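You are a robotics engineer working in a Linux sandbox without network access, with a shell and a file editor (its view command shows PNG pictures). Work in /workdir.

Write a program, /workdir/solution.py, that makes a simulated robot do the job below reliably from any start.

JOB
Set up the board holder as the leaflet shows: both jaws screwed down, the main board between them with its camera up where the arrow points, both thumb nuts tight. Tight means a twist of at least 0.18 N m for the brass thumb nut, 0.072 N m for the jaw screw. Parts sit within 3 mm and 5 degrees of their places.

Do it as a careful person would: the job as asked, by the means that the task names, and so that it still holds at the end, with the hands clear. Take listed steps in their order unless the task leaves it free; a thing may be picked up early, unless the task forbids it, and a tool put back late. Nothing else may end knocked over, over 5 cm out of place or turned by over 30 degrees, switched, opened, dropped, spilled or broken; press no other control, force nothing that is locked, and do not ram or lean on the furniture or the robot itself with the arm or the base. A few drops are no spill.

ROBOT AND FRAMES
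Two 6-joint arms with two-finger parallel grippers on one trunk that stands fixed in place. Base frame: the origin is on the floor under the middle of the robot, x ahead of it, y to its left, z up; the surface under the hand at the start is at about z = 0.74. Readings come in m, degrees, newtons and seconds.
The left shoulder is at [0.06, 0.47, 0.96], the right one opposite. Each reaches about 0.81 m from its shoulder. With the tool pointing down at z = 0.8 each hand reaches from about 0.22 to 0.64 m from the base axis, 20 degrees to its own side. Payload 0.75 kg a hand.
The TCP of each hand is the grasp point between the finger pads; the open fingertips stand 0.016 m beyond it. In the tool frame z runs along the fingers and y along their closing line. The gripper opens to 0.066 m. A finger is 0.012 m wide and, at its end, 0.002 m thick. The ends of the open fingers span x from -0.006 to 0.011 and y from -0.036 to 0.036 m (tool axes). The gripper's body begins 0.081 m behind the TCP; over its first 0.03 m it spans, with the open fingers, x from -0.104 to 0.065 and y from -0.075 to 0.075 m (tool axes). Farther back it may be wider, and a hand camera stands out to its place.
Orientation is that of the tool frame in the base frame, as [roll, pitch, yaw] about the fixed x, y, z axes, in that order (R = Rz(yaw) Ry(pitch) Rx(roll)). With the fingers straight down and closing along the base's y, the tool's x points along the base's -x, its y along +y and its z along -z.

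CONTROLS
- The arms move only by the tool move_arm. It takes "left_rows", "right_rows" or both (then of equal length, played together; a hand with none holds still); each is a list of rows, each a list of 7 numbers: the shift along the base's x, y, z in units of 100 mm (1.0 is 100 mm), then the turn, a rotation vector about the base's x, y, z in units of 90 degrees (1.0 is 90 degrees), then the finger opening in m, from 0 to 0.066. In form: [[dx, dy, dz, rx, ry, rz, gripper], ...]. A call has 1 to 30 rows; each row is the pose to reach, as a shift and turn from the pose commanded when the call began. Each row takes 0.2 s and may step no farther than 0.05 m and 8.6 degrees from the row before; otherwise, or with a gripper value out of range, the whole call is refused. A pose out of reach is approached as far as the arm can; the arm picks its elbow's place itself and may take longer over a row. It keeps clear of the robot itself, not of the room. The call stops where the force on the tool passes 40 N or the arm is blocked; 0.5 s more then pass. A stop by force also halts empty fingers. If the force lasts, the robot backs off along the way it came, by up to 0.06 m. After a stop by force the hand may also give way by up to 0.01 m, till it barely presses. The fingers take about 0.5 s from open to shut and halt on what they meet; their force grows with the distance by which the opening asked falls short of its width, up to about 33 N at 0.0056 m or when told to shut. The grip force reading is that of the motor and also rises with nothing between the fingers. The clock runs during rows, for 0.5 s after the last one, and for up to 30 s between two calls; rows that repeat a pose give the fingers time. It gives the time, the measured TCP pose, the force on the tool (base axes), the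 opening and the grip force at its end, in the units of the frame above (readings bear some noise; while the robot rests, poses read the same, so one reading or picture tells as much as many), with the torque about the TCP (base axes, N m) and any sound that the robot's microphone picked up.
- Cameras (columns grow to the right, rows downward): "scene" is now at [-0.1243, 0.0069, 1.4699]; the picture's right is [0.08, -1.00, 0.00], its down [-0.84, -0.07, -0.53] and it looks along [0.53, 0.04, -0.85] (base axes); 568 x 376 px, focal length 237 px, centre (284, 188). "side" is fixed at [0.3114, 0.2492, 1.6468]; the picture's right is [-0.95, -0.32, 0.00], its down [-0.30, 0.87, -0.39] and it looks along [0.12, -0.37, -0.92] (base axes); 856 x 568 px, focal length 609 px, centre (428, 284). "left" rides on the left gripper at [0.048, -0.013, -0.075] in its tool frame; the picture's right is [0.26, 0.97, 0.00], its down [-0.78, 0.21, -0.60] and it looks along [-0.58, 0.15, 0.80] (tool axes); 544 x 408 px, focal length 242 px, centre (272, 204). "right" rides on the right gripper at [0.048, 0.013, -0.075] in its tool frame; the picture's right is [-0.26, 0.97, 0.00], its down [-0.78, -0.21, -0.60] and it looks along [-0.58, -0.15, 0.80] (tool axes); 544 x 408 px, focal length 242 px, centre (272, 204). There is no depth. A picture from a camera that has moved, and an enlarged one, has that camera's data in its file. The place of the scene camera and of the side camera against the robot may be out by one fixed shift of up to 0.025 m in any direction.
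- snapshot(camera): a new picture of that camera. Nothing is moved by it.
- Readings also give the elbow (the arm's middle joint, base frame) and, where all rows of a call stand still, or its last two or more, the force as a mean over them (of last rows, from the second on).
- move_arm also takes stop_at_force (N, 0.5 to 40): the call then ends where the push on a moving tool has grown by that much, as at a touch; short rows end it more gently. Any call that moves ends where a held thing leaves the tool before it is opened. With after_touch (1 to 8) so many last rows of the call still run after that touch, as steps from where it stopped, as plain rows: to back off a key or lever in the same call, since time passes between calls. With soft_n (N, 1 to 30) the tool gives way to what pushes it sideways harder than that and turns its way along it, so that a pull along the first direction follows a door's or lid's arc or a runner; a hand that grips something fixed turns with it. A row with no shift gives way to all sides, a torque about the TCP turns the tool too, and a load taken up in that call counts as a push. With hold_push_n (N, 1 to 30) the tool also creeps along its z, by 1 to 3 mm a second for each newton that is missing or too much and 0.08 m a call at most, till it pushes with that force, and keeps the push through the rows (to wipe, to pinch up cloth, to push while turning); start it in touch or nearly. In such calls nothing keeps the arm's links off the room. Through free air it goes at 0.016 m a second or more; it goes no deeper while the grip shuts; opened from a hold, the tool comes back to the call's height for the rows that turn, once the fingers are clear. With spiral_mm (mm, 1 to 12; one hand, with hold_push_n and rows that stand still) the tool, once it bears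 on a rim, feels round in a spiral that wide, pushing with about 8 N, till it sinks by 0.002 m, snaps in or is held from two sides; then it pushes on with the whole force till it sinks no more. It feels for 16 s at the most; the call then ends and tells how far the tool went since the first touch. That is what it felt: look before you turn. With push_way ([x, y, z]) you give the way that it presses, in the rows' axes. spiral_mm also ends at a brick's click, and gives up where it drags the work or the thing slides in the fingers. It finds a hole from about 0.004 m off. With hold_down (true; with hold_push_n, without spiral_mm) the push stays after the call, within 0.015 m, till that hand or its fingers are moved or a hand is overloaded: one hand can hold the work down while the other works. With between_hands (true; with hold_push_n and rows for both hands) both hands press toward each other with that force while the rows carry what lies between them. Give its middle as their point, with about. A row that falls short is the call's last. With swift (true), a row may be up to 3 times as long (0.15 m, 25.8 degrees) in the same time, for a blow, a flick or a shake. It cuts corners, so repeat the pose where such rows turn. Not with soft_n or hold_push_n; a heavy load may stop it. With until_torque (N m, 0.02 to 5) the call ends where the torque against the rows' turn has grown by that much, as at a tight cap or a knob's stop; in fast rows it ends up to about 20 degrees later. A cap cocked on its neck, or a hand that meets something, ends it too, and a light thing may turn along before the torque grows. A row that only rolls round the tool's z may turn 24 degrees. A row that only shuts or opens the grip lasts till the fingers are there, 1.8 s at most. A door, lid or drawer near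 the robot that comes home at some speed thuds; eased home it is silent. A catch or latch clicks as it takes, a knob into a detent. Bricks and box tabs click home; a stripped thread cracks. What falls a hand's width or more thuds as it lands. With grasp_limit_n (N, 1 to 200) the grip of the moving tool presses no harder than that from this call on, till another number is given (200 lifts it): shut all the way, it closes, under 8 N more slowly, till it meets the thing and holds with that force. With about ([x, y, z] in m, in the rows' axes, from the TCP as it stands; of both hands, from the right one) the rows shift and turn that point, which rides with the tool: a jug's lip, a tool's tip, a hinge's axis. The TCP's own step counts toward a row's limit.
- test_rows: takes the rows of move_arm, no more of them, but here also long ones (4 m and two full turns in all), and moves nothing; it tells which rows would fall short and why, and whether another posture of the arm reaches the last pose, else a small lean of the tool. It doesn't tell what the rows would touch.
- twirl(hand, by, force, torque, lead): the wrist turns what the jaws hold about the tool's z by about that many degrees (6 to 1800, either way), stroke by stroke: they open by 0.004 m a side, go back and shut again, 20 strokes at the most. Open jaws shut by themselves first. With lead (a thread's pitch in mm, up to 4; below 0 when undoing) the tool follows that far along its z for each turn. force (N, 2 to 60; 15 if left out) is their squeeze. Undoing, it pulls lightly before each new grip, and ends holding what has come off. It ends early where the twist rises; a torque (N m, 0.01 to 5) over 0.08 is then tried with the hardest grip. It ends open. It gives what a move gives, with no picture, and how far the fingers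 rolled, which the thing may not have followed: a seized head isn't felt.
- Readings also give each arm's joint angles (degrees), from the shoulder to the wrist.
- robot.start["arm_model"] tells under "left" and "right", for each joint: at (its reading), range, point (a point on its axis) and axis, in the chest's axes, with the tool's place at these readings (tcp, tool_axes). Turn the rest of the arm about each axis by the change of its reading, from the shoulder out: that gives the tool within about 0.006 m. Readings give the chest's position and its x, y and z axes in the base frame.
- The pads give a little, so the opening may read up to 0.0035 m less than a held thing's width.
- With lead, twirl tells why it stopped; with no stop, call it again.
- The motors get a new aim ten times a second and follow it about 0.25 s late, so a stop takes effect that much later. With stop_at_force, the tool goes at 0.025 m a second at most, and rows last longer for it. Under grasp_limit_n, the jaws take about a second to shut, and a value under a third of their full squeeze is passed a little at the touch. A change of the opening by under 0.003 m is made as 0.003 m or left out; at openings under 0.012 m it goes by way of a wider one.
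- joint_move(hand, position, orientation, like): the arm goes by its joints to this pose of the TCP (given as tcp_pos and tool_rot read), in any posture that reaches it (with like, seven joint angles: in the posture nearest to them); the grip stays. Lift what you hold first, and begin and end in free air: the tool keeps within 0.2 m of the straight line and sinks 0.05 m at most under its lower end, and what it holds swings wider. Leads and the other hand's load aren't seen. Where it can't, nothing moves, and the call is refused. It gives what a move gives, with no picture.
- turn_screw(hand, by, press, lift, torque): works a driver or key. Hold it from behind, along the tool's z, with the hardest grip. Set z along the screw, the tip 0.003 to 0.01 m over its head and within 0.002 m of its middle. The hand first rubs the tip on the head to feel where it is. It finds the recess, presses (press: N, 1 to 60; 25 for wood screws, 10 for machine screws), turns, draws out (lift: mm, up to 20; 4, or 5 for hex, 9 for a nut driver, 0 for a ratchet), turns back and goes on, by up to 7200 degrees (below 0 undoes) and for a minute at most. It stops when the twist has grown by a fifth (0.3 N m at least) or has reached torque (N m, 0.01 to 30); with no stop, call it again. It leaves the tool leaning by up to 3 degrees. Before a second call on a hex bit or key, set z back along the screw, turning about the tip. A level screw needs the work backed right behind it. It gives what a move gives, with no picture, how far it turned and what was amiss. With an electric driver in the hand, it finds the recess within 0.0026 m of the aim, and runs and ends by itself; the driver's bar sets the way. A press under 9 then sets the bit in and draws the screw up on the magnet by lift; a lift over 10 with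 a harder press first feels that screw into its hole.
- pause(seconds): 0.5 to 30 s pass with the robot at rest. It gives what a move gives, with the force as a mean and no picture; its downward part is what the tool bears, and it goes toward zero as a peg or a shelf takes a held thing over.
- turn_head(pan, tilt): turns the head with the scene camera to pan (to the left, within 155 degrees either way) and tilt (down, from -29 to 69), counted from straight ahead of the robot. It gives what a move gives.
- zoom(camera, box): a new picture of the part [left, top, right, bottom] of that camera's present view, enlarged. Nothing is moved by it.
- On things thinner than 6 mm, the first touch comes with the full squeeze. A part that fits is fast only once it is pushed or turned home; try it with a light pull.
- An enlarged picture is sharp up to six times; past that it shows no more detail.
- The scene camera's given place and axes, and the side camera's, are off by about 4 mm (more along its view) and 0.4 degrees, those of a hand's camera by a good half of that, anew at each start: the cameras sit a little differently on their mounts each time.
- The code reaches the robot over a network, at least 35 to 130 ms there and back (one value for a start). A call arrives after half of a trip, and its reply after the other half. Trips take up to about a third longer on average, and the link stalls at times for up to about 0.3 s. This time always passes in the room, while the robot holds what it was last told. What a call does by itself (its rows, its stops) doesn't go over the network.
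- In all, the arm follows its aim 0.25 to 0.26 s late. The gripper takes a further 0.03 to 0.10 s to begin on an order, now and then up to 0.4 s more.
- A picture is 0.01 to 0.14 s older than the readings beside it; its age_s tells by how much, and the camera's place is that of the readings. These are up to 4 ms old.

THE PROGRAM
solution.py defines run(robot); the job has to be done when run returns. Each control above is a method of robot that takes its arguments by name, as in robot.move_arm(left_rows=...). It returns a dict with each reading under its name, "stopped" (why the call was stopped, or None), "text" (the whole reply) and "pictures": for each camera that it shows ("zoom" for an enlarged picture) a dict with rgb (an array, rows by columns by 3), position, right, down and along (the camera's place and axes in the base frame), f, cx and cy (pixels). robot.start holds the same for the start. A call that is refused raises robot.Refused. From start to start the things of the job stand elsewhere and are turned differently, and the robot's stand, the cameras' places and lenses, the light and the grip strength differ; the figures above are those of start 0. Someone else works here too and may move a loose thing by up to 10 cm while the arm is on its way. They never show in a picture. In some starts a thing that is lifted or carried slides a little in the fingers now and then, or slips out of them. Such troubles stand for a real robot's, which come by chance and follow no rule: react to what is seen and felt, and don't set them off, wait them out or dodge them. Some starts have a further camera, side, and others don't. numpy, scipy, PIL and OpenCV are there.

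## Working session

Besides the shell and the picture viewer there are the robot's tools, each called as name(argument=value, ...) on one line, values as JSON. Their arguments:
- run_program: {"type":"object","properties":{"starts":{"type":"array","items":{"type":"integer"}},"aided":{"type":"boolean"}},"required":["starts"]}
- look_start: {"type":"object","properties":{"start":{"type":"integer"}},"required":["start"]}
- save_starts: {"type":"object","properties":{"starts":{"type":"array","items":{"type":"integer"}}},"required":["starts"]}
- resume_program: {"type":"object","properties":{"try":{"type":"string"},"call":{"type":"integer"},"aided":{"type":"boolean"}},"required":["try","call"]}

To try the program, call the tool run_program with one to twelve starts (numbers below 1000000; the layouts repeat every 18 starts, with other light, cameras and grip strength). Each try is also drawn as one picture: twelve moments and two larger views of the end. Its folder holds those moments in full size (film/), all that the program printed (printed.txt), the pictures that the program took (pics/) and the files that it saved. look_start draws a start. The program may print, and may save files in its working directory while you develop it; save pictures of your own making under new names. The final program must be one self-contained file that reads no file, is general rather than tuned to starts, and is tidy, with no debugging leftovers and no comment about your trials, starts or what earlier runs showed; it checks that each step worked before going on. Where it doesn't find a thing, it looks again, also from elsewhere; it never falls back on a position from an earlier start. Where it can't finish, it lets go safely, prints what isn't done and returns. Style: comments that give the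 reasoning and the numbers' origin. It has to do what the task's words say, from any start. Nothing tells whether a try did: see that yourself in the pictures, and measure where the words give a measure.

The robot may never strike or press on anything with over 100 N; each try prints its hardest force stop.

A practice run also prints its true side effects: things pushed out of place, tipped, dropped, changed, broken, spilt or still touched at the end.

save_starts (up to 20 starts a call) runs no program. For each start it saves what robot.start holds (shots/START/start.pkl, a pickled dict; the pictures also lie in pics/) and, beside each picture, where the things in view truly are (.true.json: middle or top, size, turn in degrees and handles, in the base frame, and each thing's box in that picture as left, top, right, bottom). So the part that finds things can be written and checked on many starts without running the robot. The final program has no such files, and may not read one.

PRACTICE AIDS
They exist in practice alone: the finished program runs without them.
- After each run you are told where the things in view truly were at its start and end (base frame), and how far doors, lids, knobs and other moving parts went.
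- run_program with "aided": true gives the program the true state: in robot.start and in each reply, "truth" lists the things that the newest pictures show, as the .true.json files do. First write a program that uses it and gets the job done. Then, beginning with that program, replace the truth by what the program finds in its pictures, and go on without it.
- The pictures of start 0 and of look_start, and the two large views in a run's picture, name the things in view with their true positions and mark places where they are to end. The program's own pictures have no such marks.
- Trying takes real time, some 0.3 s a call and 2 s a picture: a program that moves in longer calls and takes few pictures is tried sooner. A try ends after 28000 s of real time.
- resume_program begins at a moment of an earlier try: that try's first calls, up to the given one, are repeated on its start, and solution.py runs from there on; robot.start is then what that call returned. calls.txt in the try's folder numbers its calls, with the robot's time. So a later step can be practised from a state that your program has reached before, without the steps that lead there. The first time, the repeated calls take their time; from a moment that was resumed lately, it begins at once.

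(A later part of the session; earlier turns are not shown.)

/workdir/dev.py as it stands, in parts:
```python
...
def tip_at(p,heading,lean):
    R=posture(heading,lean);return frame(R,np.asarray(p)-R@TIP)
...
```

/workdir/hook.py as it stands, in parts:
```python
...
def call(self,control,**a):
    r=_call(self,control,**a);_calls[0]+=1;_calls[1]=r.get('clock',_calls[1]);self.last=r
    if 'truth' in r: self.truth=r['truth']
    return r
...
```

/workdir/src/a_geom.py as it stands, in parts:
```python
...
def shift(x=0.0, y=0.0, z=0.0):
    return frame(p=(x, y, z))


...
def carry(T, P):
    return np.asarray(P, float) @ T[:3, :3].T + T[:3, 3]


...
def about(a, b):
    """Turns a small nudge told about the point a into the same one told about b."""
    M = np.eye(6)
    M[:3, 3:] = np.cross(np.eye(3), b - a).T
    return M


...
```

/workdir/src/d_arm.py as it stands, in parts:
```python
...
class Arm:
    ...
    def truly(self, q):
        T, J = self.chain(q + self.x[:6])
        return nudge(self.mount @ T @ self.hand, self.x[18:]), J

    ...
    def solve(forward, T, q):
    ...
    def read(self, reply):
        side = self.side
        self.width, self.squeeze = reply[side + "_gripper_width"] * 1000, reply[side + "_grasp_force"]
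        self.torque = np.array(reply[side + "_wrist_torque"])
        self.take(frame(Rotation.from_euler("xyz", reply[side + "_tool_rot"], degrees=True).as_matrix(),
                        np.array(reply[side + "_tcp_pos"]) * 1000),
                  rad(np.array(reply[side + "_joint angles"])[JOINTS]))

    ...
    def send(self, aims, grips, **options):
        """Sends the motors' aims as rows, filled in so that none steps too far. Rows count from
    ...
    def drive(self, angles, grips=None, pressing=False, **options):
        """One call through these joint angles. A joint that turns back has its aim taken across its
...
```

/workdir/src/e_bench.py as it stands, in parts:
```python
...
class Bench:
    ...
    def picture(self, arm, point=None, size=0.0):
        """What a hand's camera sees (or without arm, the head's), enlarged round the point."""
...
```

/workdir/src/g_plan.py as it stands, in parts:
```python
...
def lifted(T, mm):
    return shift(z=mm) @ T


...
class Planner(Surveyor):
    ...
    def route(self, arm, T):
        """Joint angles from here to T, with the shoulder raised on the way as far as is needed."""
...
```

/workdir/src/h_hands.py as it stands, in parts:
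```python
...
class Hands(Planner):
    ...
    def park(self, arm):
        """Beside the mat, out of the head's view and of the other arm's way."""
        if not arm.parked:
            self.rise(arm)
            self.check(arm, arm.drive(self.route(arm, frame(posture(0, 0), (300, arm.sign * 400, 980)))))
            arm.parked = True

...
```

run_program(starts=[26])

```text
start 26: the program ran to its end; ended at 501 s after 552 calls; force stops 0; side effects: none; picture: runs/033_start26/film.png
truly, at the start (base frame, m): blue holder jaw middle [0.426, 0.185, 0.748], turned -176.0 degrees; blue holder jaw middle [0.476, -0.284, 0.748], turned -30.0 degrees; green main board middle [0.317, -0.036, 0.742], turned -59.0 degrees; jaw screw middle [0.37, 0.155, 0.755], turned -90.0 degrees; jaw screw middle [0.37, 0.119, 0.755], turned -90.0 degrees; brass thumb nut middle [0.328, -0.216, 0.746], turned -89.0 degrees; brass thumb nut middle [0.42, -0.377, 0.746], turned -143.0 degrees; stubby screwdriver middle [0.308, 0.086, 0.756], turned -65.0 degrees; leaflet middle [0.721, -0.05, 0.873], turned -76.0 degrees
truly, at the end (base frame, m): blue holder jaw middle [0.426, 0.185, 0.748], turned -176.0 degrees; blue holder jaw middle [0.476, -0.284, 0.748], turned -30.0 degrees; green main board middle [0.317, -0.036, 0.742], turned -59.0 degrees; jaw screw middle [0.37, 0.155, 0.755], turned -90.0 degrees; jaw screw middle [0.37, 0.119, 0.755], turned -90.0 degrees; brass thumb nut middle [0.328, -0.216, 0.746], turned -89.0 degrees; brass thumb nut middle [0.42, -0.377, 0.746], turned -143.0 degrees; stubby screwdriver middle [0.308, 0.086, 0.756], turned -65.0 degrees; yellow screwdriver middle [0.317, -0.785, 0.81], turned 137.0 degrees
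-45 0 wrist 0.7>0.50 n9 z9.3|-3.9:0.62 ; 1.0>0.14 n3 z4.9|-2.9:1.60 ; 2.0>0.52 n9 z7.3|-3.4:1.81 ; 3.5>0.63 n9 z-8.4|-10.6:0.66 ; 2.4>0.46 n9 z-6.8|-3.9:1.87
-45 0 all 0.6>0.60 n9 z0.8|-1.7:1.11 ; 2.3>1.96 n9 z-3.1|-3.2:1.21 ; 2.5>0.21 n3 z-3.7|-3.8:0.84 ; 1.8>1.39 n9 z7.9|-3.7:1.43 ; 0.8>1.88 n9 z8.1|-3.9:1.25
-45 0 big 0.6>0.66 n9 z1.9|-1.0:0.65 -4.0:1.21 ; 1.0>0.48 n9 z7.3|-2.3:1.63 ; 0.2>0.17 n0 z1.0|-0.7:0.27 -5.8:1.54 ; 0.9>0.16 n4 z9.3|-1.8:2.69 ; 1.5>1.42 n9 z-5.0|-5.2:1.39
45 30 wrist 0.6>0.22 n4 z9.8|-1.7:1.14 ; 0.9>0.11 n4 z0.4|-0.7:1.06 -1.8:1.21 ; 1.6>0.21 n7 z0.1|-0.8:0.92 -2.2:0.97 ; 1.1>0.20 n3 z2.1|1.9:0.56 -2.4:0.62 ; 3.0>0.08 n3 z4.2|0.1:1.03 -1.1:0.98
45 30 all 0.6>0.79 n9 z-2.0|-2.2:0.77 ; 1.5>1.11 n9 z-5.3|-5.0:0.47 ; 0.3>0.94 n9 z1.6|-0.1:2.04 -1.8:0.98 ; 2.6>1.44 n9 z16.5|-6.4:0.32 ; 2.0>0.39 n9 z12.4|-1.4:0.37
45 30 big 1.8>1.28 n9 z4.0|-0.8:1.19 -2.5:1.41 ; 2.7>0.56 n9 z8.0|0.2:1.68 -3.5:2.49 ; 0.5>1.14 n9 z8.4|0.7:0.39 -1.4:0.86 ; 3.3>0.37 n9 z3.2|-1.5:1.05 ; 1.8>0.56 n9 z3.2|1.3:0.95 -2.1:1.43
-90 -40 wrist 3.9>0.89 n9 z-0.6|-1.0:0.41 -1.8:1.07 ; 1.2>0.37 n9 z-2.6|-2.5:0.29 ; 3.4>0.08 n2 z0.3|-1.2:1.03 ; 1.9>1.28 n9 z2.5|0.2:1.00 -1.2:1.27 ; 0.5>0.20 n4 z4.2|2.3:0.95 -1.7:1.68
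-90 -40 all 1.6>0.56 n9 z8.5|-0.9:1.26 -1.3:1.12 ; 3.0>0.13 n6 z3.4|0.1:0.46 -2.2:0.42 ; 2.0>0.88 n9 z1.6|-0.9:0.99 -1.1:1.25 ; 0.1>0.07 n0 z7.4|-2.2:1.42 ; 1.0>0.84 n9 z2.0|0.5:1.79 -2.5:1.34
-90 -40 big 0.7>0.41 n9 z-1.1|-4.2:1.62 ; 2.4>0.10 n6 z1.7|-0.7:1.24 -1.2:1.24 ; 1.2>0.12 n4 z3.8|0.9:0.22 -1.2:0.42 ; 0.9>0.09 n7 z2.6|1.2:1.32 -2.0:1.52 ; 3.4>0.46 n9 z0.1|-0.8:0.77 -2.7:1.82
```

```bash
cd /workdir; sed -n '20,24p' runs/033_start26/calls.txt | cut -c1-260; cat > solution.py <<'E'
exec(open('/workdir/dev.py').read())
def run(robot):
    b=Job(robot);arm=b.arms[0];b.park(b.arms[1])
    arm.drive(b.route(arm,tip_at((440,60,900),rad(-45),0)));arm.go(lifted(arm.pose,-10))
    for j,steps in((4,(.3,.3,.3,-.3,-.3,-.3,-.3,.6,-.6,.6)),(3,(.3,.3,-.3,-.3)),(1,(.2,.2,.2,.2,.2)),(2,(.2,.2,.2,-.2,-.2,-.2,-.2,-.2,-.2))):
        for s in steps:
            q0=arm.q;aim=arm.goal+arm.lag+np.eye(6)[j]*rad(s);r=arm.send([aim],None);arm.goal,arm.lag=aim,0*aim
            print(j,s,deg(arm.q-q0),r['left_joint angles'],r['left_ft_force'])
    print(r['text'])
E
```

```text
20 25.7 s move_arm
21 26.6 s move_arm
22 27.4 s move_arm
23 28.3 s move_arm
24 29.1 s move_arm
```

run_program(starts=[26])

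```text
start 26: the program ran to its end; ended at 31 s after 31 calls; force stops 0; side effects: none; picture: runs/034_start26/film.png
truly, at the start (base frame, m): blue holder jaw middle [0.426, 0.185, 0.748], turned -176.0 degrees; blue holder jaw middle [0.476, -0.284, 0.748], turned -30.0 degrees; green main board middle [0.317, -0.036, 0.742], turned -59.0 degrees; jaw screw middle [0.37, 0.155, 0.755], turned -90.0 degrees; jaw screw middle [0.37, 0.119, 0.755], turned -90.0 degrees; brass thumb nut middle [0.328, -0.216, 0.746], turned -89.0 degrees; brass thumb nut middle [0.42, -0.377, 0.746], turned -143.0 degrees; stubby screwdriver middle [0.308, 0.086, 0.756], turned -65.0 degrees; leaflet middle [0.721, -0.05, 0.873], turned -76.0 degrees
truly, at the end (base frame, m): blue holder jaw middle [0.426, 0.185, 0.748], turned -176.0 degrees; blue holder jaw middle [0.476, -0.284, 0.748], turned -30.0 degrees; green main board middle [0.317, -0.036, 0.742], turned -59.0 degrees; jaw screw middle [0.37, 0.155, 0.755], turned -90.0 degrees; jaw screw middle [0.37, 0.119, 0.755], turned -90.0 degrees; brass thumb nut middle [0.328, -0.216, 0.746], turned -89.0 degrees; brass thumb nut middle [0.42, -0.377, 0.746], turned -143.0 degrees; stubby screwdriver middle [0.308, 0.086, 0.756], turned -65.0 degrees; leaflet middle [0.721, -0.05, 0.873], turned -76.0 degrees; yellow screwdriver middle [0.317, -0.785, 0.81], turned 137.0 degrees
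    0.01] [47.0, 48.4, 0.0, 46.0, 0.2, 87.3, 2.1] [1.2, -1.6, 1.9]
3 -0.3 [ 0.   -0.04  0.1   0.   -0.06  0.  ] [47.0, 48.4, 0.0, 46.1, 0.2, 87.2, 2.1] [-8.8, 9.5, -1.0]
3 -0.3 [-0.    0.05 -0.09 -0.    0.04 -0.  ] [47.0, 48.4, 0.0, 46.0, 0.2, 87.3, 2.1] [4.8, -4.6, 2.6]
1 0.2 [-0.01 -0.    0.16 -0.   -0.16 -0.01] [47.0, 48.4, 0.0, 46.1, 0.2, 87.1, 2.1] [6.4, -5.9, 3.2]
1 0.2 [-0.01  0.2  -0.23  0.01  0.33 -0.01] [47.0, 48.5, 0.0, 46.1, 0.2, 87.3, 2.1] [0.9, -0.9, 2.6]
1 0.2 [-0.01 -0.09  0.35 -0.01 -0.46 -0.01] [47.0, 48.5, 0.0, 46.2, 0.2, 87.0, 2.1] [4.2, -4.9, 2.9]
1 0.2 [-0.01  0.06  0.13 -0.   -0.18 -0.01] [47.0, 48.5, 0.0, 46.4, 0.2, 86.7, 2.1] [2.3, -3.2, 2.9]
1 0.2 [-0.01  0.66 -0.1   0.05  0.64 -0.01] [47.0, 49.2, 0.0, 46.4, 0.2, 87.3, 2.1] [-14.2, 14.4, -0.9]
2 0.2 [-0.    0.09 -0.19 -0.    0.1  -0.  ] [47.0, 49.3, 0.0, 46.2, 0.2, 87.4, 2.1] [-7.8, 8.8, 0.0]
2 0.2 [ 0.01  0.02  0.77  0.01 -0.59  0.01] [47.0, 49.4, 0.0, 46.9, 0.2, 87.0, 2.1] [2.7, -3.4, 0.2]
2 0.2 [-0.01  0.04 -0.32  0.01  0.58 -0.01] [47.0, 49.4, 0.0, 46.6, 0.2, 87.5, 2.1] [-12.1, 13.2, -1.2]
2 -0.2 [ 0.02  0.12 -0.36 -0.1   0.24  0.02] [47.0, 49.5, 0.0, 46.1, 0.1, 87.8, 2.1] [-7.9, 8.7, -0.5]
2 -0.2 [-0.01  0.1  -0.15 -0.01 -0.25 -0.01] [47.0, 49.6, 0.0, 46.1, 0.1, 87.5, 2.1] [-1.4, 1.1, 0.4]
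2 -0.2 [ 0.   -0.05  0.06 -0.   -0.01  0.  ] [47.0, 49.5, 0.0, 46.1, 0.1, 87.5, 2.1] [-12.1, 12.4, -2.0]
2 -0.2 [-0.01 -0.06 -0.13 -0.01 -0.11 -0.01] [47.0, 49.5, 0.0, 45.9, 0.1, 87.4, 2.1] [-7.5, 7.2, 0.2]
2 -0.2 [-0.    0.02 -0.51 -0.01  0.29  0.  ] [47.0, 49.5, 0.0, 45.5, 0.1, 87.6, 2.1] [-12.6, 13.2, -2.5]
2 -0.2 [ 0.02 -0.09 -0.02 -0.02 -0.39  0.02] [47.0, 49.5, 0.0, 45.2, 0.1, 87.4, 2.1] [1.5, -2.4, 1.3]
clock: 31.0
left_tcp_pos: [0.4403, 0.0615, 0.8848]
left_tool_rot: [180.0, -2.1, 135.2]
left_ft_force: [1.5, -2.4, 1.3]
left_wrist_torque: [0.23, 0.09, 0.0]
left_gripper_width: 0.066
left_grasp_force: 0.0
left_joint angles: [47.0, 49.5, 0.0, 45.2, 0.1, 87.4, 2.1]
left_elbow: [0.2421, 0.2751, 1.109]
right_tcp_pos: [0.2966, -0.4009, 0.9823]
right_tool_rot: [179.8, 0.0, 179.8]
right_ft_force: [2.6, 0.1, 0.0]
right_wrist_torque: [-0.06, 0.04, 0.0]
right_gripper_width: 0.066
right_grasp_force: 0.1
right_joint angles: [16.1, -19.2, 0.0, 124.9, 0.2, 74.3, 16.2]
right_elbow: [0.0189, -0.4821, 1.2631]
left joints allow a turn about the tool's z of: [170.0, -170.0]
chest position: [-0.0, -0.0001, 0.9599]
chest axes: [[1.0, 0.0, 0.0], [0.0, 1.0, 0.0], [0.0, 0.0, 1.0]]
head pan, tilt: [4.3, 57.2]
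```

```bash
cd /workdir; echo "exec(open('/workdir/hook.py').read())" > solution.py; head -14 runs/034_start26/printed.txt
```

```text
4 0.3 [-0.04 -0.08  0.52  0.11 -0.24 -0.05] [47.1, 48.0, 0.0, 46.2, 0.2, 86.7, 2.2] [-1.0, 0.2, 1.7]
4 0.3 [-0.01  0.14 -0.12  0.04  1.08 -0.01] [47.1, 48.2, 0.0, 46.0, 0.2, 87.9, 2.2] [-14.2, 14.9, -1.2]
4 0.3 [-0.01  0.14  0.31  0.02 -0.05 -0.01] [47.1, 48.3, 0.0, 46.4, 0.2, 87.7, 2.3] [9.1, -9.3, 1.7]
4 -0.3 [-0.01 -0.07  0.14 -0.   -0.08 -0.01] [47.1, 48.2, 0.0, 46.6, 0.2, 87.6, 2.2] [-10.6, 10.9, -2.8]
4 -0.3 [-0.07  0.06 -0.1  -0.01 -0.06 -0.07] [47.0, 48.2, 0.0, 46.5, 0.2, 87.6, 2.1] [-10.1, 9.6, -0.3]
4 -0.3 [-0.02 -0.04  0.07 -0.12 -0.63 -0.02] [47.0, 48.3, 0.0, 46.5, 0.1, 87.0, 2.2] [-2.8, 3.5, -0.2]
4 -0.3 [ 0.02  0.03 -0.09 -0.01 -0.33  0.02] [47.0, 48.3, 0.0, 46.4, 0.0, 86.7, 2.1] [-2.5, 3.9, 1.8]
4 0.6 [-0.01  0.1  -0.06  0.02  0.46 -0.01] [47.0, 48.3, 0.0, 46.6, 0.1, 86.9, 2.2] [-9.7, 10.6, -3.0]
4 -0.6 [ 0.02 -0.15 -0.21 -0.02 -0.14  0.02] [47.0, 48.3, 0.0, 46.0, 0.1, 87.0, 2.1] [-14.2, 14.1, -2.7]
4 0.6 [ 0.01  0.08 -0.04  0.01  0.15  0.01] [47.0, 48.3, 0.0, 46.1, 0.1, 87.2, 2.2] [-6.9, 6.6, -1.0]
3 0.3 [-0.02  0.07 -0.12  0.1   0.15 -0.03] [47.0, 48.3, 0.0, 46.1, 0.2, 87.2, 2.1] [-7.8, 8.9, -1.9]
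3 0.3 [ 0.01  0.03 -0.03  0.    0.    0.01] [47.0, 48.4, 0.0, 46.0, 0.2, 87.3, 2.1] [1.2, -1.6, 1.9]
3 -0.3 [ 0.   -0.04  0.1   0.   -0.06  0.  ] [47.0, 48.4, 0.0, 46.1, 0.2, 87.2, 2.1] [-8.8, 9.5, -1.0]
3 -0.3 [-0.    0.05 -0.09 -0.    0.04 -0.  ] [47.0, 48.4, 0.0, 46.0, 0.2, 87.3, 2.1] [4.8, -4.6, 2.6]
```

```bash
cd /workdir; cat > solution.py <<'E'
exec(open('/workdir/dev.py').read())
def run(robot):
    b=Job(robot);arm=b.arms[0];b.park(b.arms[1]);f=open('log.txt','w')
    arm.drive(b.route(arm,tip_at((440,60,900),rad(-45),0)));arm.go(lifted(arm.pose,-10));b.call('pause',seconds=2)
    for j,steps in((4,(.3,.3,.3,-.6)),(1,(.3,.3,.3)),(2,(.3,.3))):
        for s in steps:
            q0=arm.q;aim=arm.goal+arm.lag+np.eye(6)[j]*rad(s);r=arm.send([aim],None);arm.goal,arm.lag=aim,0*aim;Q=[arm.q]
            for k in range(5): b.picture(arm);Q.append(arm.q)
            for k in range(4): b.call('pause',seconds=.5*(k+1));Q.append(arm.q)
            print(j,s,file=f);print(deg(np.array(Q)-q0).T[[1,2,4]],file=f,flush=True)
E
```

```text
(no output)
```

run_program(starts=[26])

```text
start 26: the program ran to its end; ended at 92 s after 94 calls; force stops 0; side effects: none; picture: runs/035_start26/film.png
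truly, at the start (base frame, m): blue holder jaw middle [0.426, 0.185, 0.748], turned -176.0 degrees; blue holder jaw middle [0.476, -0.284, 0.748], turned -30.0 degrees; green main board middle [0.317, -0.036, 0.742], turned -59.0 degrees; jaw screw middle [0.37, 0.155, 0.755], turned -90.0 degrees; jaw screw middle [0.37, 0.119, 0.755], turned -90.0 degrees; brass thumb nut middle [0.328, -0.216, 0.746], turned -89.0 degrees; brass thumb nut middle [0.42, -0.377, 0.746], turned -143.0 degrees; stubby screwdriver middle [0.308, 0.086, 0.756], turned -65.0 degrees; leaflet middle [0.721, -0.05, 0.873], turned -76.0 degrees
truly, at the end (base frame, m): blue holder jaw middle [0.426, 0.185, 0.748], turned -176.0 degrees; blue holder jaw middle [0.476, -0.284, 0.748], turned -30.0 degrees; green main board middle [0.317, -0.036, 0.742], turned -59.0 degrees; jaw screw middle [0.37, 0.155, 0.755], turned -90.0 degrees; jaw screw middle [0.37, 0.119, 0.755], turned -90.0 degrees; brass thumb nut middle [0.328, -0.216, 0.746], turned -89.0 degrees; brass thumb nut middle [0.42, -0.377, 0.746], turned -143.0 degrees; stubby screwdriver middle [0.308, 0.086, 0.756], turned -65.0 degrees; leaflet middle [0.721, -0.05, 0.873], turned -76.0 degrees; yellow screwdriver middle [0.317, -0.785, 0.81], turned 137.0 degrees
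```

```bash
cd /workdir; echo "exec(open('/workdir/hook.py').read())" > solution.py; cat runs/035_start26/log.txt; sed -n '5,15p' runs/035_start26/calls.txt | tr '\n' ' '
```

```text
4 0.3
[[ 0.06  0.18  0.19  0.19  0.19  0.17  0.    0.15  0.11  0.11]
 [-0.09 -0.27 -0.27 -0.27 -0.28 -0.24  0.1  -0.07  0.08  0.1 ]
 [ 0.53  0.61  0.61  0.61  0.62  0.6   0.4   0.51  0.4   0.48]]
4 0.3
[[-0.01  0.08  0.08  0.08  0.08  0.09 -0.02  0.07  0.05  0.02]
 [ 0.02 -0.1  -0.1  -0.09 -0.09 -0.1   0.09 -0.06  0.    0.15]
 [ 0.29  0.35  0.35  0.34  0.34  0.35  0.23  0.39  0.35  0.24]]
4 0.3
[[-0.04  0.09  0.11  0.11  0.1   0.1  -0.02  0.05  0.09  0.2 ]
 [ 0.24  0.   -0.04 -0.05 -0.05 -0.05  0.17  0.03 -0.07 -0.29]
 [ 0.4   0.59  0.61  0.62  0.61  0.61  0.45  0.53  0.58  0.69]]
4 -0.6
[[ 0.01  0.01  0.01 -0.01 -0.01 -0.01 -0.08 -0.06 -0.04 -0.01]
 [-0.02  0.02  0.02  0.06  0.06  0.06  0.16  0.14  0.09  0.07]
 [-0.38 -0.46 -0.46 -0.48 -0.48 -0.48 -0.58 -0.58 -0.56 -0.55]]
1 0.3
[[-0.04  0.13  0.13  0.13  0.11  0.09  0.04  0.04  0.03  0.17]
 [ 0.59  0.33  0.33  0.33  0.38  0.42  0.52  0.57  0.65  0.45]
 [-0.75 -0.62 -0.62 -0.62 -0.64 -0.66 -0.66 -0.71 -0.78 -0.62]]
1 0.3
[[ 0.12  0.18  0.2   0.2   0.2   0.19  0.17  0.23  0.28  0.21]
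 [-0.13 -0.19 -0.23 -0.23 -0.23 -0.22 -0.23 -0.36 -0.44 -0.32]
 [ 0.41  0.45  0.47  0.47  0.47  0.46  0.46  0.52  0.57  0.41]]
1 0.3
[[ 0.11  0.26  0.26  0.27  0.28  0.24  0.11  0.19  0.16  0.24]
 [-0.   -0.19 -0.19 -0.19 -0.21 -0.11  0.17  0.1   0.24  0.18]
 [-0.41 -0.29 -0.29 -0.29 -0.27 -0.33 -0.48 -0.39 -0.5  -0.42]]
2 0.3
[[ 0.02  0.06  0.06  0.07  0.11  0.09  0.07  0.06  0.11  0.08]
 [ 0.24  0.17  0.17  0.16  0.2   0.28  0.34  0.42  0.38  0.51]
 [-0.06 -0.01 -0.01  0.    0.02 -0.02 -0.01 -0.08  0.01 -0.09]]
2 0.3
[[-0.02 -0.01 -0.01 -0.01 -0.01 -0.01 -0.05 -0.02 -0.02 -0.01]
 [ 0.21  0.19  0.19  0.19  0.19  0.21  0.25  0.23  0.24  0.25]
 [ 0.21  0.21  0.21  0.21  0.21  0.19  0.19  0.19  0.18  0.16]]
5 10.2 s move_arm 6 10.3 s snapshot 7 10.4 s snapshot 8 10.6 s snapshot 9 10.7 s snapshot 10 10.9 s snapshot 11 12.0 s pause 12 13.6 s pause 13 15.8 s pause 14 18.4 s pause 15 19.3 s move_arm 
```

```bash
cd /workdir; cat > solution.py <<'E'
exec(open('/workdir/dev.py').read())
def steer(arm,pt,side,fall,rows,w):
    aim=arm.goal;T,J=arm.truly(aim);Jp=(about(T[:3,3],carry(T,pt))@J)[:3];w=np.array(w,float);M=Jp[:2]*w
    dq=w*(M.T@np.linalg.solve(M@M.T+np.eye(2)*400,side))
    dq=dq+np.linalg.solve(J,np.r_[0,0,-fall-Jp[2]@dq*0,0,0,0])
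    arm.send([aim+arm.lag+dq*(k+1)/rows for k in range(rows)],None);arm.goal=aim+dq
def run(robot):
    b=Job(robot);rng=np.random.default_rng(0);f=open('log.txt','w')
    for arm in b.arms: b.park(arm)
    for arm,p,h,l in((b.arms[0],(440,60,830),-45,0),(b.arms[1],(540,-20,830),45,30),(b.arms[1],(500,-20,830),-90,-40)):
        T=tip_at(p,rad(h),rad(l));pt=carry(inv(T),np.array(p)-(0,0,18));arm.drive(b.route(arm,lifted(T,20)));arm.parked=False
        for gain,fall,rows in((0,1.5,4),(.6,1.5,4),(.6,1.5,1),(.6,.8,4),(.6,1.5,10)):
            res=[];E=[]
            for trial in range(3):
                G=shift(*rng.uniform(-3,3,2),0)@T;mouth=carry(G,pt);arm.go(lifted(G,24));arm.go(lifted(G,18),lifted(G,12));es=[]
                for n in range(9):
                    off=carry(arm.pose,pt)-mouth;es.append(off);steer(arm,pt,-gain*off[:2],fall,rows,[.3,0,0,1,1,0])
                es=np.array(es);E.append(es[4:,:2]-(es[4:,:2].mean(0) if gain==0 else 0));res.append(' '.join('%.1f'%norm(e[:2]) for e in es)+' z%.0f dz%.1f'%(es[0,2],np.diff(es[:,2]).std()))
            print(h,l,gain,fall,rows,'rms %.2f'%np.sqrt((np.vstack(E)**2).sum(1).mean()),' | '.join(res),file=f,flush=True)
        b.park(arm)
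E
```

```text
(no output)
```

run_program(starts=[26])

```text
start 26: the program ran to its end; ended at 769 s after 503 calls; force stops 0; side effects: none; picture: runs/036_start26/film.png
truly, at the start (base frame, m): blue holder jaw middle [0.426, 0.185, 0.748], turned -176.0 degrees; blue holder jaw middle [0.476, -0.284, 0.748], turned -30.0 degrees; green main board middle [0.317, -0.036, 0.742], turned -59.0 degrees; jaw screw middle [0.37, 0.155, 0.755], turned -90.0 degrees; jaw screw middle [0.37, 0.119, 0.755], turned -90.0 degrees; brass thumb nut middle [0.328, -0.216, 0.746], turned -89.0 degrees; brass thumb nut middle [0.42, -0.377, 0.746], turned -143.0 degrees; stubby screwdriver middle [0.308, 0.086, 0.756], turned -65.0 degrees; leaflet middle [0.721, -0.05, 0.873], turned -76.0 degrees
truly, at the end (base frame, m): blue holder jaw middle [0.426, 0.185, 0.748], turned -176.0 degrees; blue holder jaw middle [0.476, -0.284, 0.748], turned -30.0 degrees; green main board middle [0.317, -0.036, 0.742], turned -59.0 degrees; jaw screw middle [0.37, 0.155, 0.755], turned -90.0 degrees; jaw screw middle [0.37, 0.119, 0.755], turned -90.0 degrees; brass thumb nut middle [0.328, -0.216, 0.746], turned -89.0 degrees; brass thumb nut middle [0.42, -0.377, 0.746], turned -143.0 degrees; stubby screwdriver middle [0.308, 0.086, 0.756], turned -65.0 degrees; yellow screwdriver middle [0.317, -0.785, 0.81], turned 137.0 degrees
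```

```bash
cd /workdir; echo "exec(open('/workdir/hook.py').read())" > solution.py; cat runs/036_start26/log.txt
```

```text
-45 0 0 1.5 4 rms 0.47 4.2 5.0 2.9 3.6 3.3 3.4 2.6 2.7 2.9 z7 dz1.3 | 0.2 3.4 2.7 2.8 2.4 2.6 2.3 3.2 3.2 z11 dz2.1 | 2.9 4.2 3.8 4.5 5.1 4.5 4.6 4.8 4.7 z8 dz1.1
-45 0 0.6 1.5 4 rms 0.95 1.8 2.4 1.9 1.9 0.2 1.0 1.0 1.3 0.2 z13 dz1.5 | 2.4 1.4 1.6 1.7 1.3 1.5 1.3 1.0 0.8 z9 dz1.3 | 1.0 2.7 0.5 3.1 0.8 0.3 0.4 1.1 0.4 z8 dz3.2
-45 0 0.6 1.5 1 rms 1.07 1.6 1.7 1.6 1.4 1.7 0.1 0.4 0.8 0.5 z8 dz2.2 | 2.2 2.1 2.3 2.0 0.9 1.9 0.4 0.3 0.6 z8 dz2.0 | 2.8 3.1 2.3 1.2 1.7 1.3 1.2 1.3 0.7 z6 dz1.3
-45 0 0.6 0.8 4 rms 0.98 2.3 3.4 1.2 0.6 0.7 0.3 0.3 2.1 0.2 z11 dz1.6 | 4.2 3.3 2.3 2.2 1.0 0.8 1.0 1.0 1.1 z9 dz1.4 | 6.5 4.0 3.3 1.1 0.7 0.6 1.3 1.2 1.1 z-0 dz1.1
-45 0 0.6 1.5 10 rms 1.05 4.9 3.5 2.4 1.6 1.5 0.5 0.8 0.7 1.9 z4 dz1.9 | 1.1 5.7 1.0 1.0 1.0 1.0 1.1 1.5 0.6 z8 dz3.2 | 1.8 2.4 1.7 1.0 0.9 0.5 0.9 1.0 1.0 z10 dz1.4
45 30 0 1.5 4 rms 0.51 5.5 6.0 6.4 6.1 5.7 5.3 4.9 5.2 5.6 z8 dz1.6 | 3.8 3.7 4.5 5.6 5.1 5.6 5.1 4.8 4.8 z9 dz1.4 | 2.4 3.0 3.4 3.9 3.8 3.7 3.6 4.2 4.4 z12 dz1.4
45 30 0.6 1.5 4 rms 1.15 3.0 2.7 2.9 0.6 0.7 0.6 0.4 0.9 0.6 z10 dz1.1 | 4.1 3.6 3.9 1.0 1.4 1.1 1.0 0.4 1.5 z8 dz1.8 | 3.1 3.4 0.6 0.6 0.7 1.6 1.7 1.3 2.0 z11 dz1.5
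45 30 0.6 1.5 1 rms 1.10 3.1 1.6 1.1 1.3 1.5 1.1 1.5 0.5 0.7 z8 dz1.2 | 3.8 3.4 1.4 1.3 2.2 0.4 1.2 1.9 0.5 z9 dz2.5 | 1.2 2.4 2.1 0.6 0.4 0.3 0.3 0.5 0.7 z10 dz1.7
45 30 0.6 0.8 4 rms 0.85 3.1 3.1 1.3 1.5 1.3 1.2 1.1 0.7 1.1 z10 dz2.0 | 4.6 3.8 2.9 0.2 0.3 0.2 0.6 0.5 0.5 z9 dz1.2 | 5.6 4.6 1.7 1.4 1.3 1.0 0.8 0.4 0.5 z7 dz0.8
45 30 0.6 1.5 10 rms 0.73 4.8 4.5 2.2 1.9 0.6 0.3 0.8 0.8 1.1 z9 dz1.3 | 4.8 2.9 2.4 1.7 0.3 0.3 1.0 0.7 0.6 z13 dz1.9 | 2.9 3.8 1.2 1.4 1.0 1.0 0.6 0.5 0.6 z10 dz1.7
-90 -40 0 1.5 4 rms 0.27 2.9 1.8 1.6 1.6 1.6 1.5 1.7 1.8 1.6 z8 dz2.0 | 4.1 4.8 4.4 4.2 4.5 4.7 4.6 4.1 4.1 z10 dz1.7 | 4.7 5.7 5.7 6.3 6.5 6.3 6.4 6.1 6.0 z10 dz1.1
-90 -40 0.6 1.5 4 rms 0.82 4.7 3.6 1.8 1.3 0.9 0.9 0.8 0.9 0.6 z10 dz0.4 | 5.4 3.4 1.4 1.5 0.7 0.4 0.5 0.6 1.3 z8 dz1.5 | 1.9 2.5 1.3 1.0 0.5 1.2 1.1 0.3 0.8 z9 dz1.3
-90 -40 0.6 1.5 1 rms 1.41 5.2 4.4 1.2 0.4 1.5 1.1 1.2 1.8 2.2 z9 dz1.3 | 2.8 2.0 0.8 1.0 1.2 1.4 0.9 2.1 1.2 z10 dz1.3 | 2.8 2.9 1.3 1.1 1.8 1.1 0.6 0.4 1.2 z8 dz1.4
-90 -40 0.6 0.8 4 rms 0.84 3.5 3.0 0.6 0.6 0.9 0.9 0.8 0.6 0.7 z10 dz1.5 | 3.2 2.9 1.6 0.4 0.7 1.3 1.4 0.6 0.6 z9 dz1.3 | 5.4 3.5 1.2 1.2 1.6 0.3 0.2 0.2 0.4 z11 dz0.6
-90 -40 0.6 1.5 10 rms 0.68 4.3 1.2 1.9 0.5 0.4 0.5 0.5 0.6 0.3 z7 dz0.8 | 1.4 3.4 1.9 1.3 0.3 1.1 1.1 1.2 0.3 z12 dz1.2 | 2.4 4.3 1.8 0.8 0.8 0.7 0.2 0.4 0.7 z8 dz1.5
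```

```bash
cd /workdir; wc -l src/*.py hook.py dev.py; cat src/a_geom.py src/c_parts.py
```

```text
  128 src/a_geom.py
  228 src/b_edges.py
  128 src/c_parts.py
  227 src/d_arm.py
  105 src/e_bench.py
  205 src/f_survey.py
  224 src/g_plan.py
  267 src/h_hands.py
   84 src/i_job.py
   42 hook.py
   36 dev.py
 1674 total
import functools

import cv2
import numpy as np
from scipy.spatial import ConvexHull
from scipy.spatial.transform import Rotation

# ----------------------------------------------------------------------------------------------
# Geometry. Lengths are in mm throughout, angles in radians unless a name says degrees.
# ----------------------------------------------------------------------------------------------

UP = np.array([0.0, 0.0, 1.0])
rad, deg, norm = np.radians, np.degrees, np.linalg.norm


class Trouble(Exception):
    """A step went wrong."""


def unit(v):
    return np.asarray(v, float) / (norm(v, axis=-1, keepdims=True) + 1e-12)


def exp(w):
    return cv2.Rodrigues(np.asarray(w, float))[0]


def log(R):
    return Rotation.from_matrix(R).as_rotvec()


def frame(R=np.eye(3), p=(0, 0, 0)):
    T = np.eye(4)
    T[:3, :3], T[:3, 3] = R, p
    return T


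def shift(x=0.0, y=0.0, z=0.0):
    return frame(p=(x, y, z))


def flat(x, y, z, yaw):
    return frame(exp(UP * yaw), (x, y, z))


def inv(T):
    return frame(T[:3, :3].T, -T[:3, :3].T @ T[:3, 3])


def carry(T, P):
    return np.asarray(P, float) @ T[:3, :3].T + T[:3, 3]


def yaw_of(T):
    return np.arctan2(T[1, 0], T[0, 0])


def tilt_of(T):
    return np.arccos(np.clip(T[2, 2], -1, 1))


def wrap(a, period=2 * np.pi):
    return (a + period / 2) % period - period / 2


def nudge(T, d):
    """T shifted by d[:3] and turned about its own origin by d[3:], both in the outer axes."""
    return frame(exp(d[3:]) @ T[:3, :3], T[:3, 3] + d[:3])


def gap(A, B):
    """The nudge that takes B to A."""
    return np.r_[A[:3, 3] - B[:3, 3], log(A[:3, :3] @ B[:3, :3].T)]


def about(a, b):
    """Turns a small nudge told about the point a into the same one told about b."""
    M = np.eye(6)
    M[:3, 3:] = np.cross(np.eye(3), b - a).T
    return M


def ring(x, y, z, r, n=12):
    a = np.arange(n) * 2 * np.pi / n
    return np.c_[x + r * np.cos(a), y + r * np.sin(a), np.full(n, float(z))]


def corners(xs, ys, zs):
    return np.array([[x, y, z] for x in xs for y in ys for z in zs], float)


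class Solid:
    """A convex body, for telling what it hides and how near something comes to it."""

    def __init__(self, points):
        self.points = np.asarray(points, float)
        self.planes = np.unique(ConvexHull(self.points).equations.round(5), axis=0)
        self.middle = self.points.mean(0)
        self.radius = norm(self.points - self.middle, axis=1).max()

    def cloud(self):
        """Points along its edges, 5 mm apart at most."""
        pairs = {tuple(sorted(face[[i, i - 1]])) for face in ConvexHull(self.points).simplices for i in range(3)}
        return np.vstack([np.linspace(*self.points[[a, b]], int(norm(self.points[a] - self.points[b]) / 5) + 2)
                          for a, b in pairs])

    def hides(self, eye, P, grow):
        a = self.planes[:, :3] @ eye + self.planes[:, 3] - grow
        b = P @ self.planes[:, :3].T + self.planes[:, 3] - grow
        t = a / np.where(np.abs(a - b) < 1e-9, 1e-9, a - b)
        enter = np.where((a > 0) & (b <= 0), t, 0).max(1)
        leave = np.where((a <= 0) & (b > 0), t, 1).min(1)
        return (enter < leave) & ~((a > 0) & (b > 0)).any(1)

    def distance(self, P):
        return (P @ self.planes[:, :3].T + self.planes[:, 3]).max(-1)


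def clearance(solids, A, others, B, enough=15.0):
    """The least distance between two sets of solids at the poses A and B, up to enough."""
    M, least = inv(B) @ A, enough
    for a in solids:
        middle = carry(M, a.middle)
        for b in others:
            if norm(middle - b.middle) - b.radius - a.radius < least and b.distance(middle) - a.radius < least:
                least = min(least, b.distance(carry(M, a.cloud)).min(), a.distance(carry(inv(M), b.cloud)).min())
    return least
# ----------------------------------------------------------------------------------------------
# The parts and the gripper, measured in close-ups. Each part stands on its own z = 0.
# ----------------------------------------------------------------------------------------------

TABLE = 740.0                  # height of the bench, from the task
PLATE, JAW_HIGH = 13.8, 12.0   # top of the holder's plate; thickness of a jaw
STUD_X, STUD_TOP, HOLE_X = 60.0, 41.0, 88.0
JAW_X = 69.0                   # a seated jaw's middle; its holes lie 9 inward and 19 outward of that
DECK = PLATE + JAW_HIGH        # what the board, the nuts and the screws' heads come to lie on
BRACKET = 4.0                  # height of the jaws' brackets
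NUT_R, NUT_HIGH = 14.0, 13.0
SHANK, HEAD, SHANK_R, HEAD_R = 18.0, 4.0, 2.5, 4.5
BLOCK_HIGH, BLOCK_X, BLOCK_SEAT = 14.0, 18.0, 4.0   # the screws' tips stand 4 up in their block
TIP = np.array([2.5, 0.0, 16.0])   # midway between the fingertips, in the tool frame


def holder_shape():
    """The bolted base, with x along its arrow."""
    s = Shape("holder")
    s.solids.append(Solid(corners((-104, 104), (-45, 45), (0, PLATE))))
    for k in (1, -1):
        side, end = np.array([0, k, 0]), np.array([k, 0, 0])
        # The plate's far edge counts only from over 33 degrees up; lower, the rail hides it.
        for y, z, *edge in ((44.9, PLATE, side, DARK, unit(UP + 0.65 * side), side),
                            (44.9, 0, side - UP, DARK, side), (36.65, 17.8, side, LIGHT),
                            (32.4, 17.8, -side, LIGHT, UP, -side)):
            s.line((-97, k * y, z), (97, k * y, z), *edge, n=50)
        for y0, y1 in ((-45, -14), (14, 45)):
            s.line((k * 103.9, y0, PLATE), (k * 103.9, y1, PLATE), end, DARK, UP, end)
            s.line((k * 103.9, y0, 0), (k * 103.9, y1, 0), end - UP, DARK, end)
        s.solids.append(Solid(corners((-100, 100), (k * 32, k * 36.6), (PLATE, 17.8))))
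        s.circle(k * HOLE_X, 0, PLATE, 2.72, DARK)
        s.post(k * STUD_X, 0, 3, PLATE + 2, STUD_TOP - 2, LIGHT, 8)
        s.circle(k * STUD_X, 0, STUD_TOP, 2, ANY, 10)
        s.box(sorted((k * 103, k * 126)), (-12, 12), (0, 3), DARK, crease=None, foot=False, inset=2)
        s.circle(k * 116, 0, 6.4, 4.55, LIGHT)
    s.patch([(-13.6, -4.6), (0, -4.6), (0, -11), (13.85, 0), (0, 11), (0, 4.6), (-13.6, 4.6)], 14.1, WARM)
    s.patch([(82, -44.5), (98.7, -40.9), (82, -37.3)], 14.1, WARM)
    return s


def jaw_shape():
    """A jaw, with x from its brackets toward its screw hole."""
    s = Shape("jaw", 1.5)
    s.box((-29, 29), (-30, 30), (0, JAW_HIGH), BLUE)
    s.circle(STUD_X - JAW_X, 0, JAW_HIGH, 3.5, DARK, 20)
    s.circle(HOLE_X - JAW_X, 0, JAW_HIGH, 2.9, DARK, 20)
    for k in (1, -1):
        s.solids.append(Solid(corners((-26.5, -15), (k * 15.5, k * 27), (JAW_HIGH, JAW_HIGH + BRACKET))))
    return s


def board_shape():
    """The main board, with x toward its camera: the sheet, two shields, camera, chip and socket."""
    s = Shape("board", 1.5)
    s.box((-50, 50), (-22, 22), (0, 1), GREEN, crease=None, inset=3)
    for xs, ys, top, kind in (((-30, -8), (-16, 16), 2.4, BARE), ((-4, 14), (-1, 17), 2.4, BARE),
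                              ((22, 38), (-8, 8), 4.2, DARK), ((-3, 9), (-17, -6), 1.8, DARK),
                              ((-41, -35), (-12, 12), 1.5, DARK)):
        s.box(xs, ys, (1, top), kind, crease=None, foot=kind == DARK)
    return s


def nut_shape():
    s = Shape("thumb nut", rough=0.5)
    # The knurl's ribs reach the full radius; the rims average 0.35 less.
    s.rim(NUT_HIGH, NUT_R - 0.35, 1, WARM, ANY, 56)
    s.rim(0, NUT_R - 0.35, -1, WARM, None, 56)
    s.post(0, 0, NUT_R - 0.1, 0, NUT_HIGH, WARM, 6)
    s.circle(0, 0, NUT_HIGH, 3.28, DARK, 24)
    return s


def screw_shape():
    """A screw, standing on its tip. Bright steel mirrors its surroundings, so any edge counts."""
    s = Shape("screw")
    s.post(0, 0, SHANK_R, 0.5, SHANK, ANY, 16)
    s.post(0, 0, HEAD_R, SHANK, SHANK + HEAD - 1, ANY, 4)
    s.rim(SHANK, HEAD_R, -1, ANY, None, 20)
    s.rim(SHANK + HEAD - 0.5, HEAD_R - 0.3, 1, ANY, None, 20)
    s.rim(0.3, SHANK_R - 0.2, -1, ANY, None, 12)
    return s


def block_shape():
    s = Shape("block", 1.5)
    s.box((-35, 35), (-14, 14), (0, BLOCK_HIGH), LIGHT, foot=False)
    return s


def finger_corners(k, opening, z):
    """Section of a finger at z, down to 26 behind its tip. The pads toe in by 5.8 degrees."""
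    t = (TIP[2] - z) / 26
    xs, ys = (-2.5 - 9.45 * t, 7.5 + 4.65 * t), opening / 2 + np.array([-0.2 + 2.65 * t, 1.5 + 12.55 * t])
    return np.array([[xs[i], k * ys[j], z] for i, j in ((0, 0), (1, 0), (1, 1), (0, 1))])


def fingers_shape(opening):
    s = Shape()
    for k in (1, -1):
        tip, root = finger_corners(k, opening, TIP[2]), finger_corners(k, opening, -10)
        faces = unit(np.cross(np.roll(tip, -1, 0) - tip, root - tip))
        faces *= np.sign(((tip - np.r_[tip, root].mean(0)) * faces).sum(1))[:, None]
        for i in range(4):
            a, b = faces[i], faces[i - 1]
            s.line(tip[i], root[i], a + b, DARK, a, b, n=24)
            s.line(tip[i], root[i], a + b, DARK, b, a, n=24)
            s.line(tip[i], tip[(i + 1) % 4], UP + a, DARK, a, UP, n=3 if i % 2 else 10)
        s.solids.append(Solid(np.r_[tip, root]))
    return s


@functools.lru_cache(None)
def gripper(opening):
    """Fingers with their roots, rail, motor and the two camera housings, in the tool frame."""
    solids = []
    for k in (1, -1):
        ys = k * (opening / 2 + np.array([4.5, 25]))
        solids.append(Solid(np.r_[finger_corners(k, opening, TIP[2]), finger_corners(k, opening, -28)]))
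        solids.append(Solid(np.r_[finger_corners(k, opening, -26), corners((-28, 27), ys, (-36, -50)),
                                  corners((-20, 20), ys, (-72,))]))
    return solids + [Solid(corners(*box)) for box in (
        ((-24, 24), (-75, 75), (-98, -72)), ((-32, 32), (-30, 30), (-200, -98)),
        ((45, 65), (-24, 24), (-90, -68)), ((-104, -50), (-24, 24), (-125, -81)))]


HOLDER, JAW, BOARD, NUT, SCREW, BLOCK = (make() for make in (
    holder_shape, jaw_shape, board_shape, nut_shape, screw_shape, block_shape))
```

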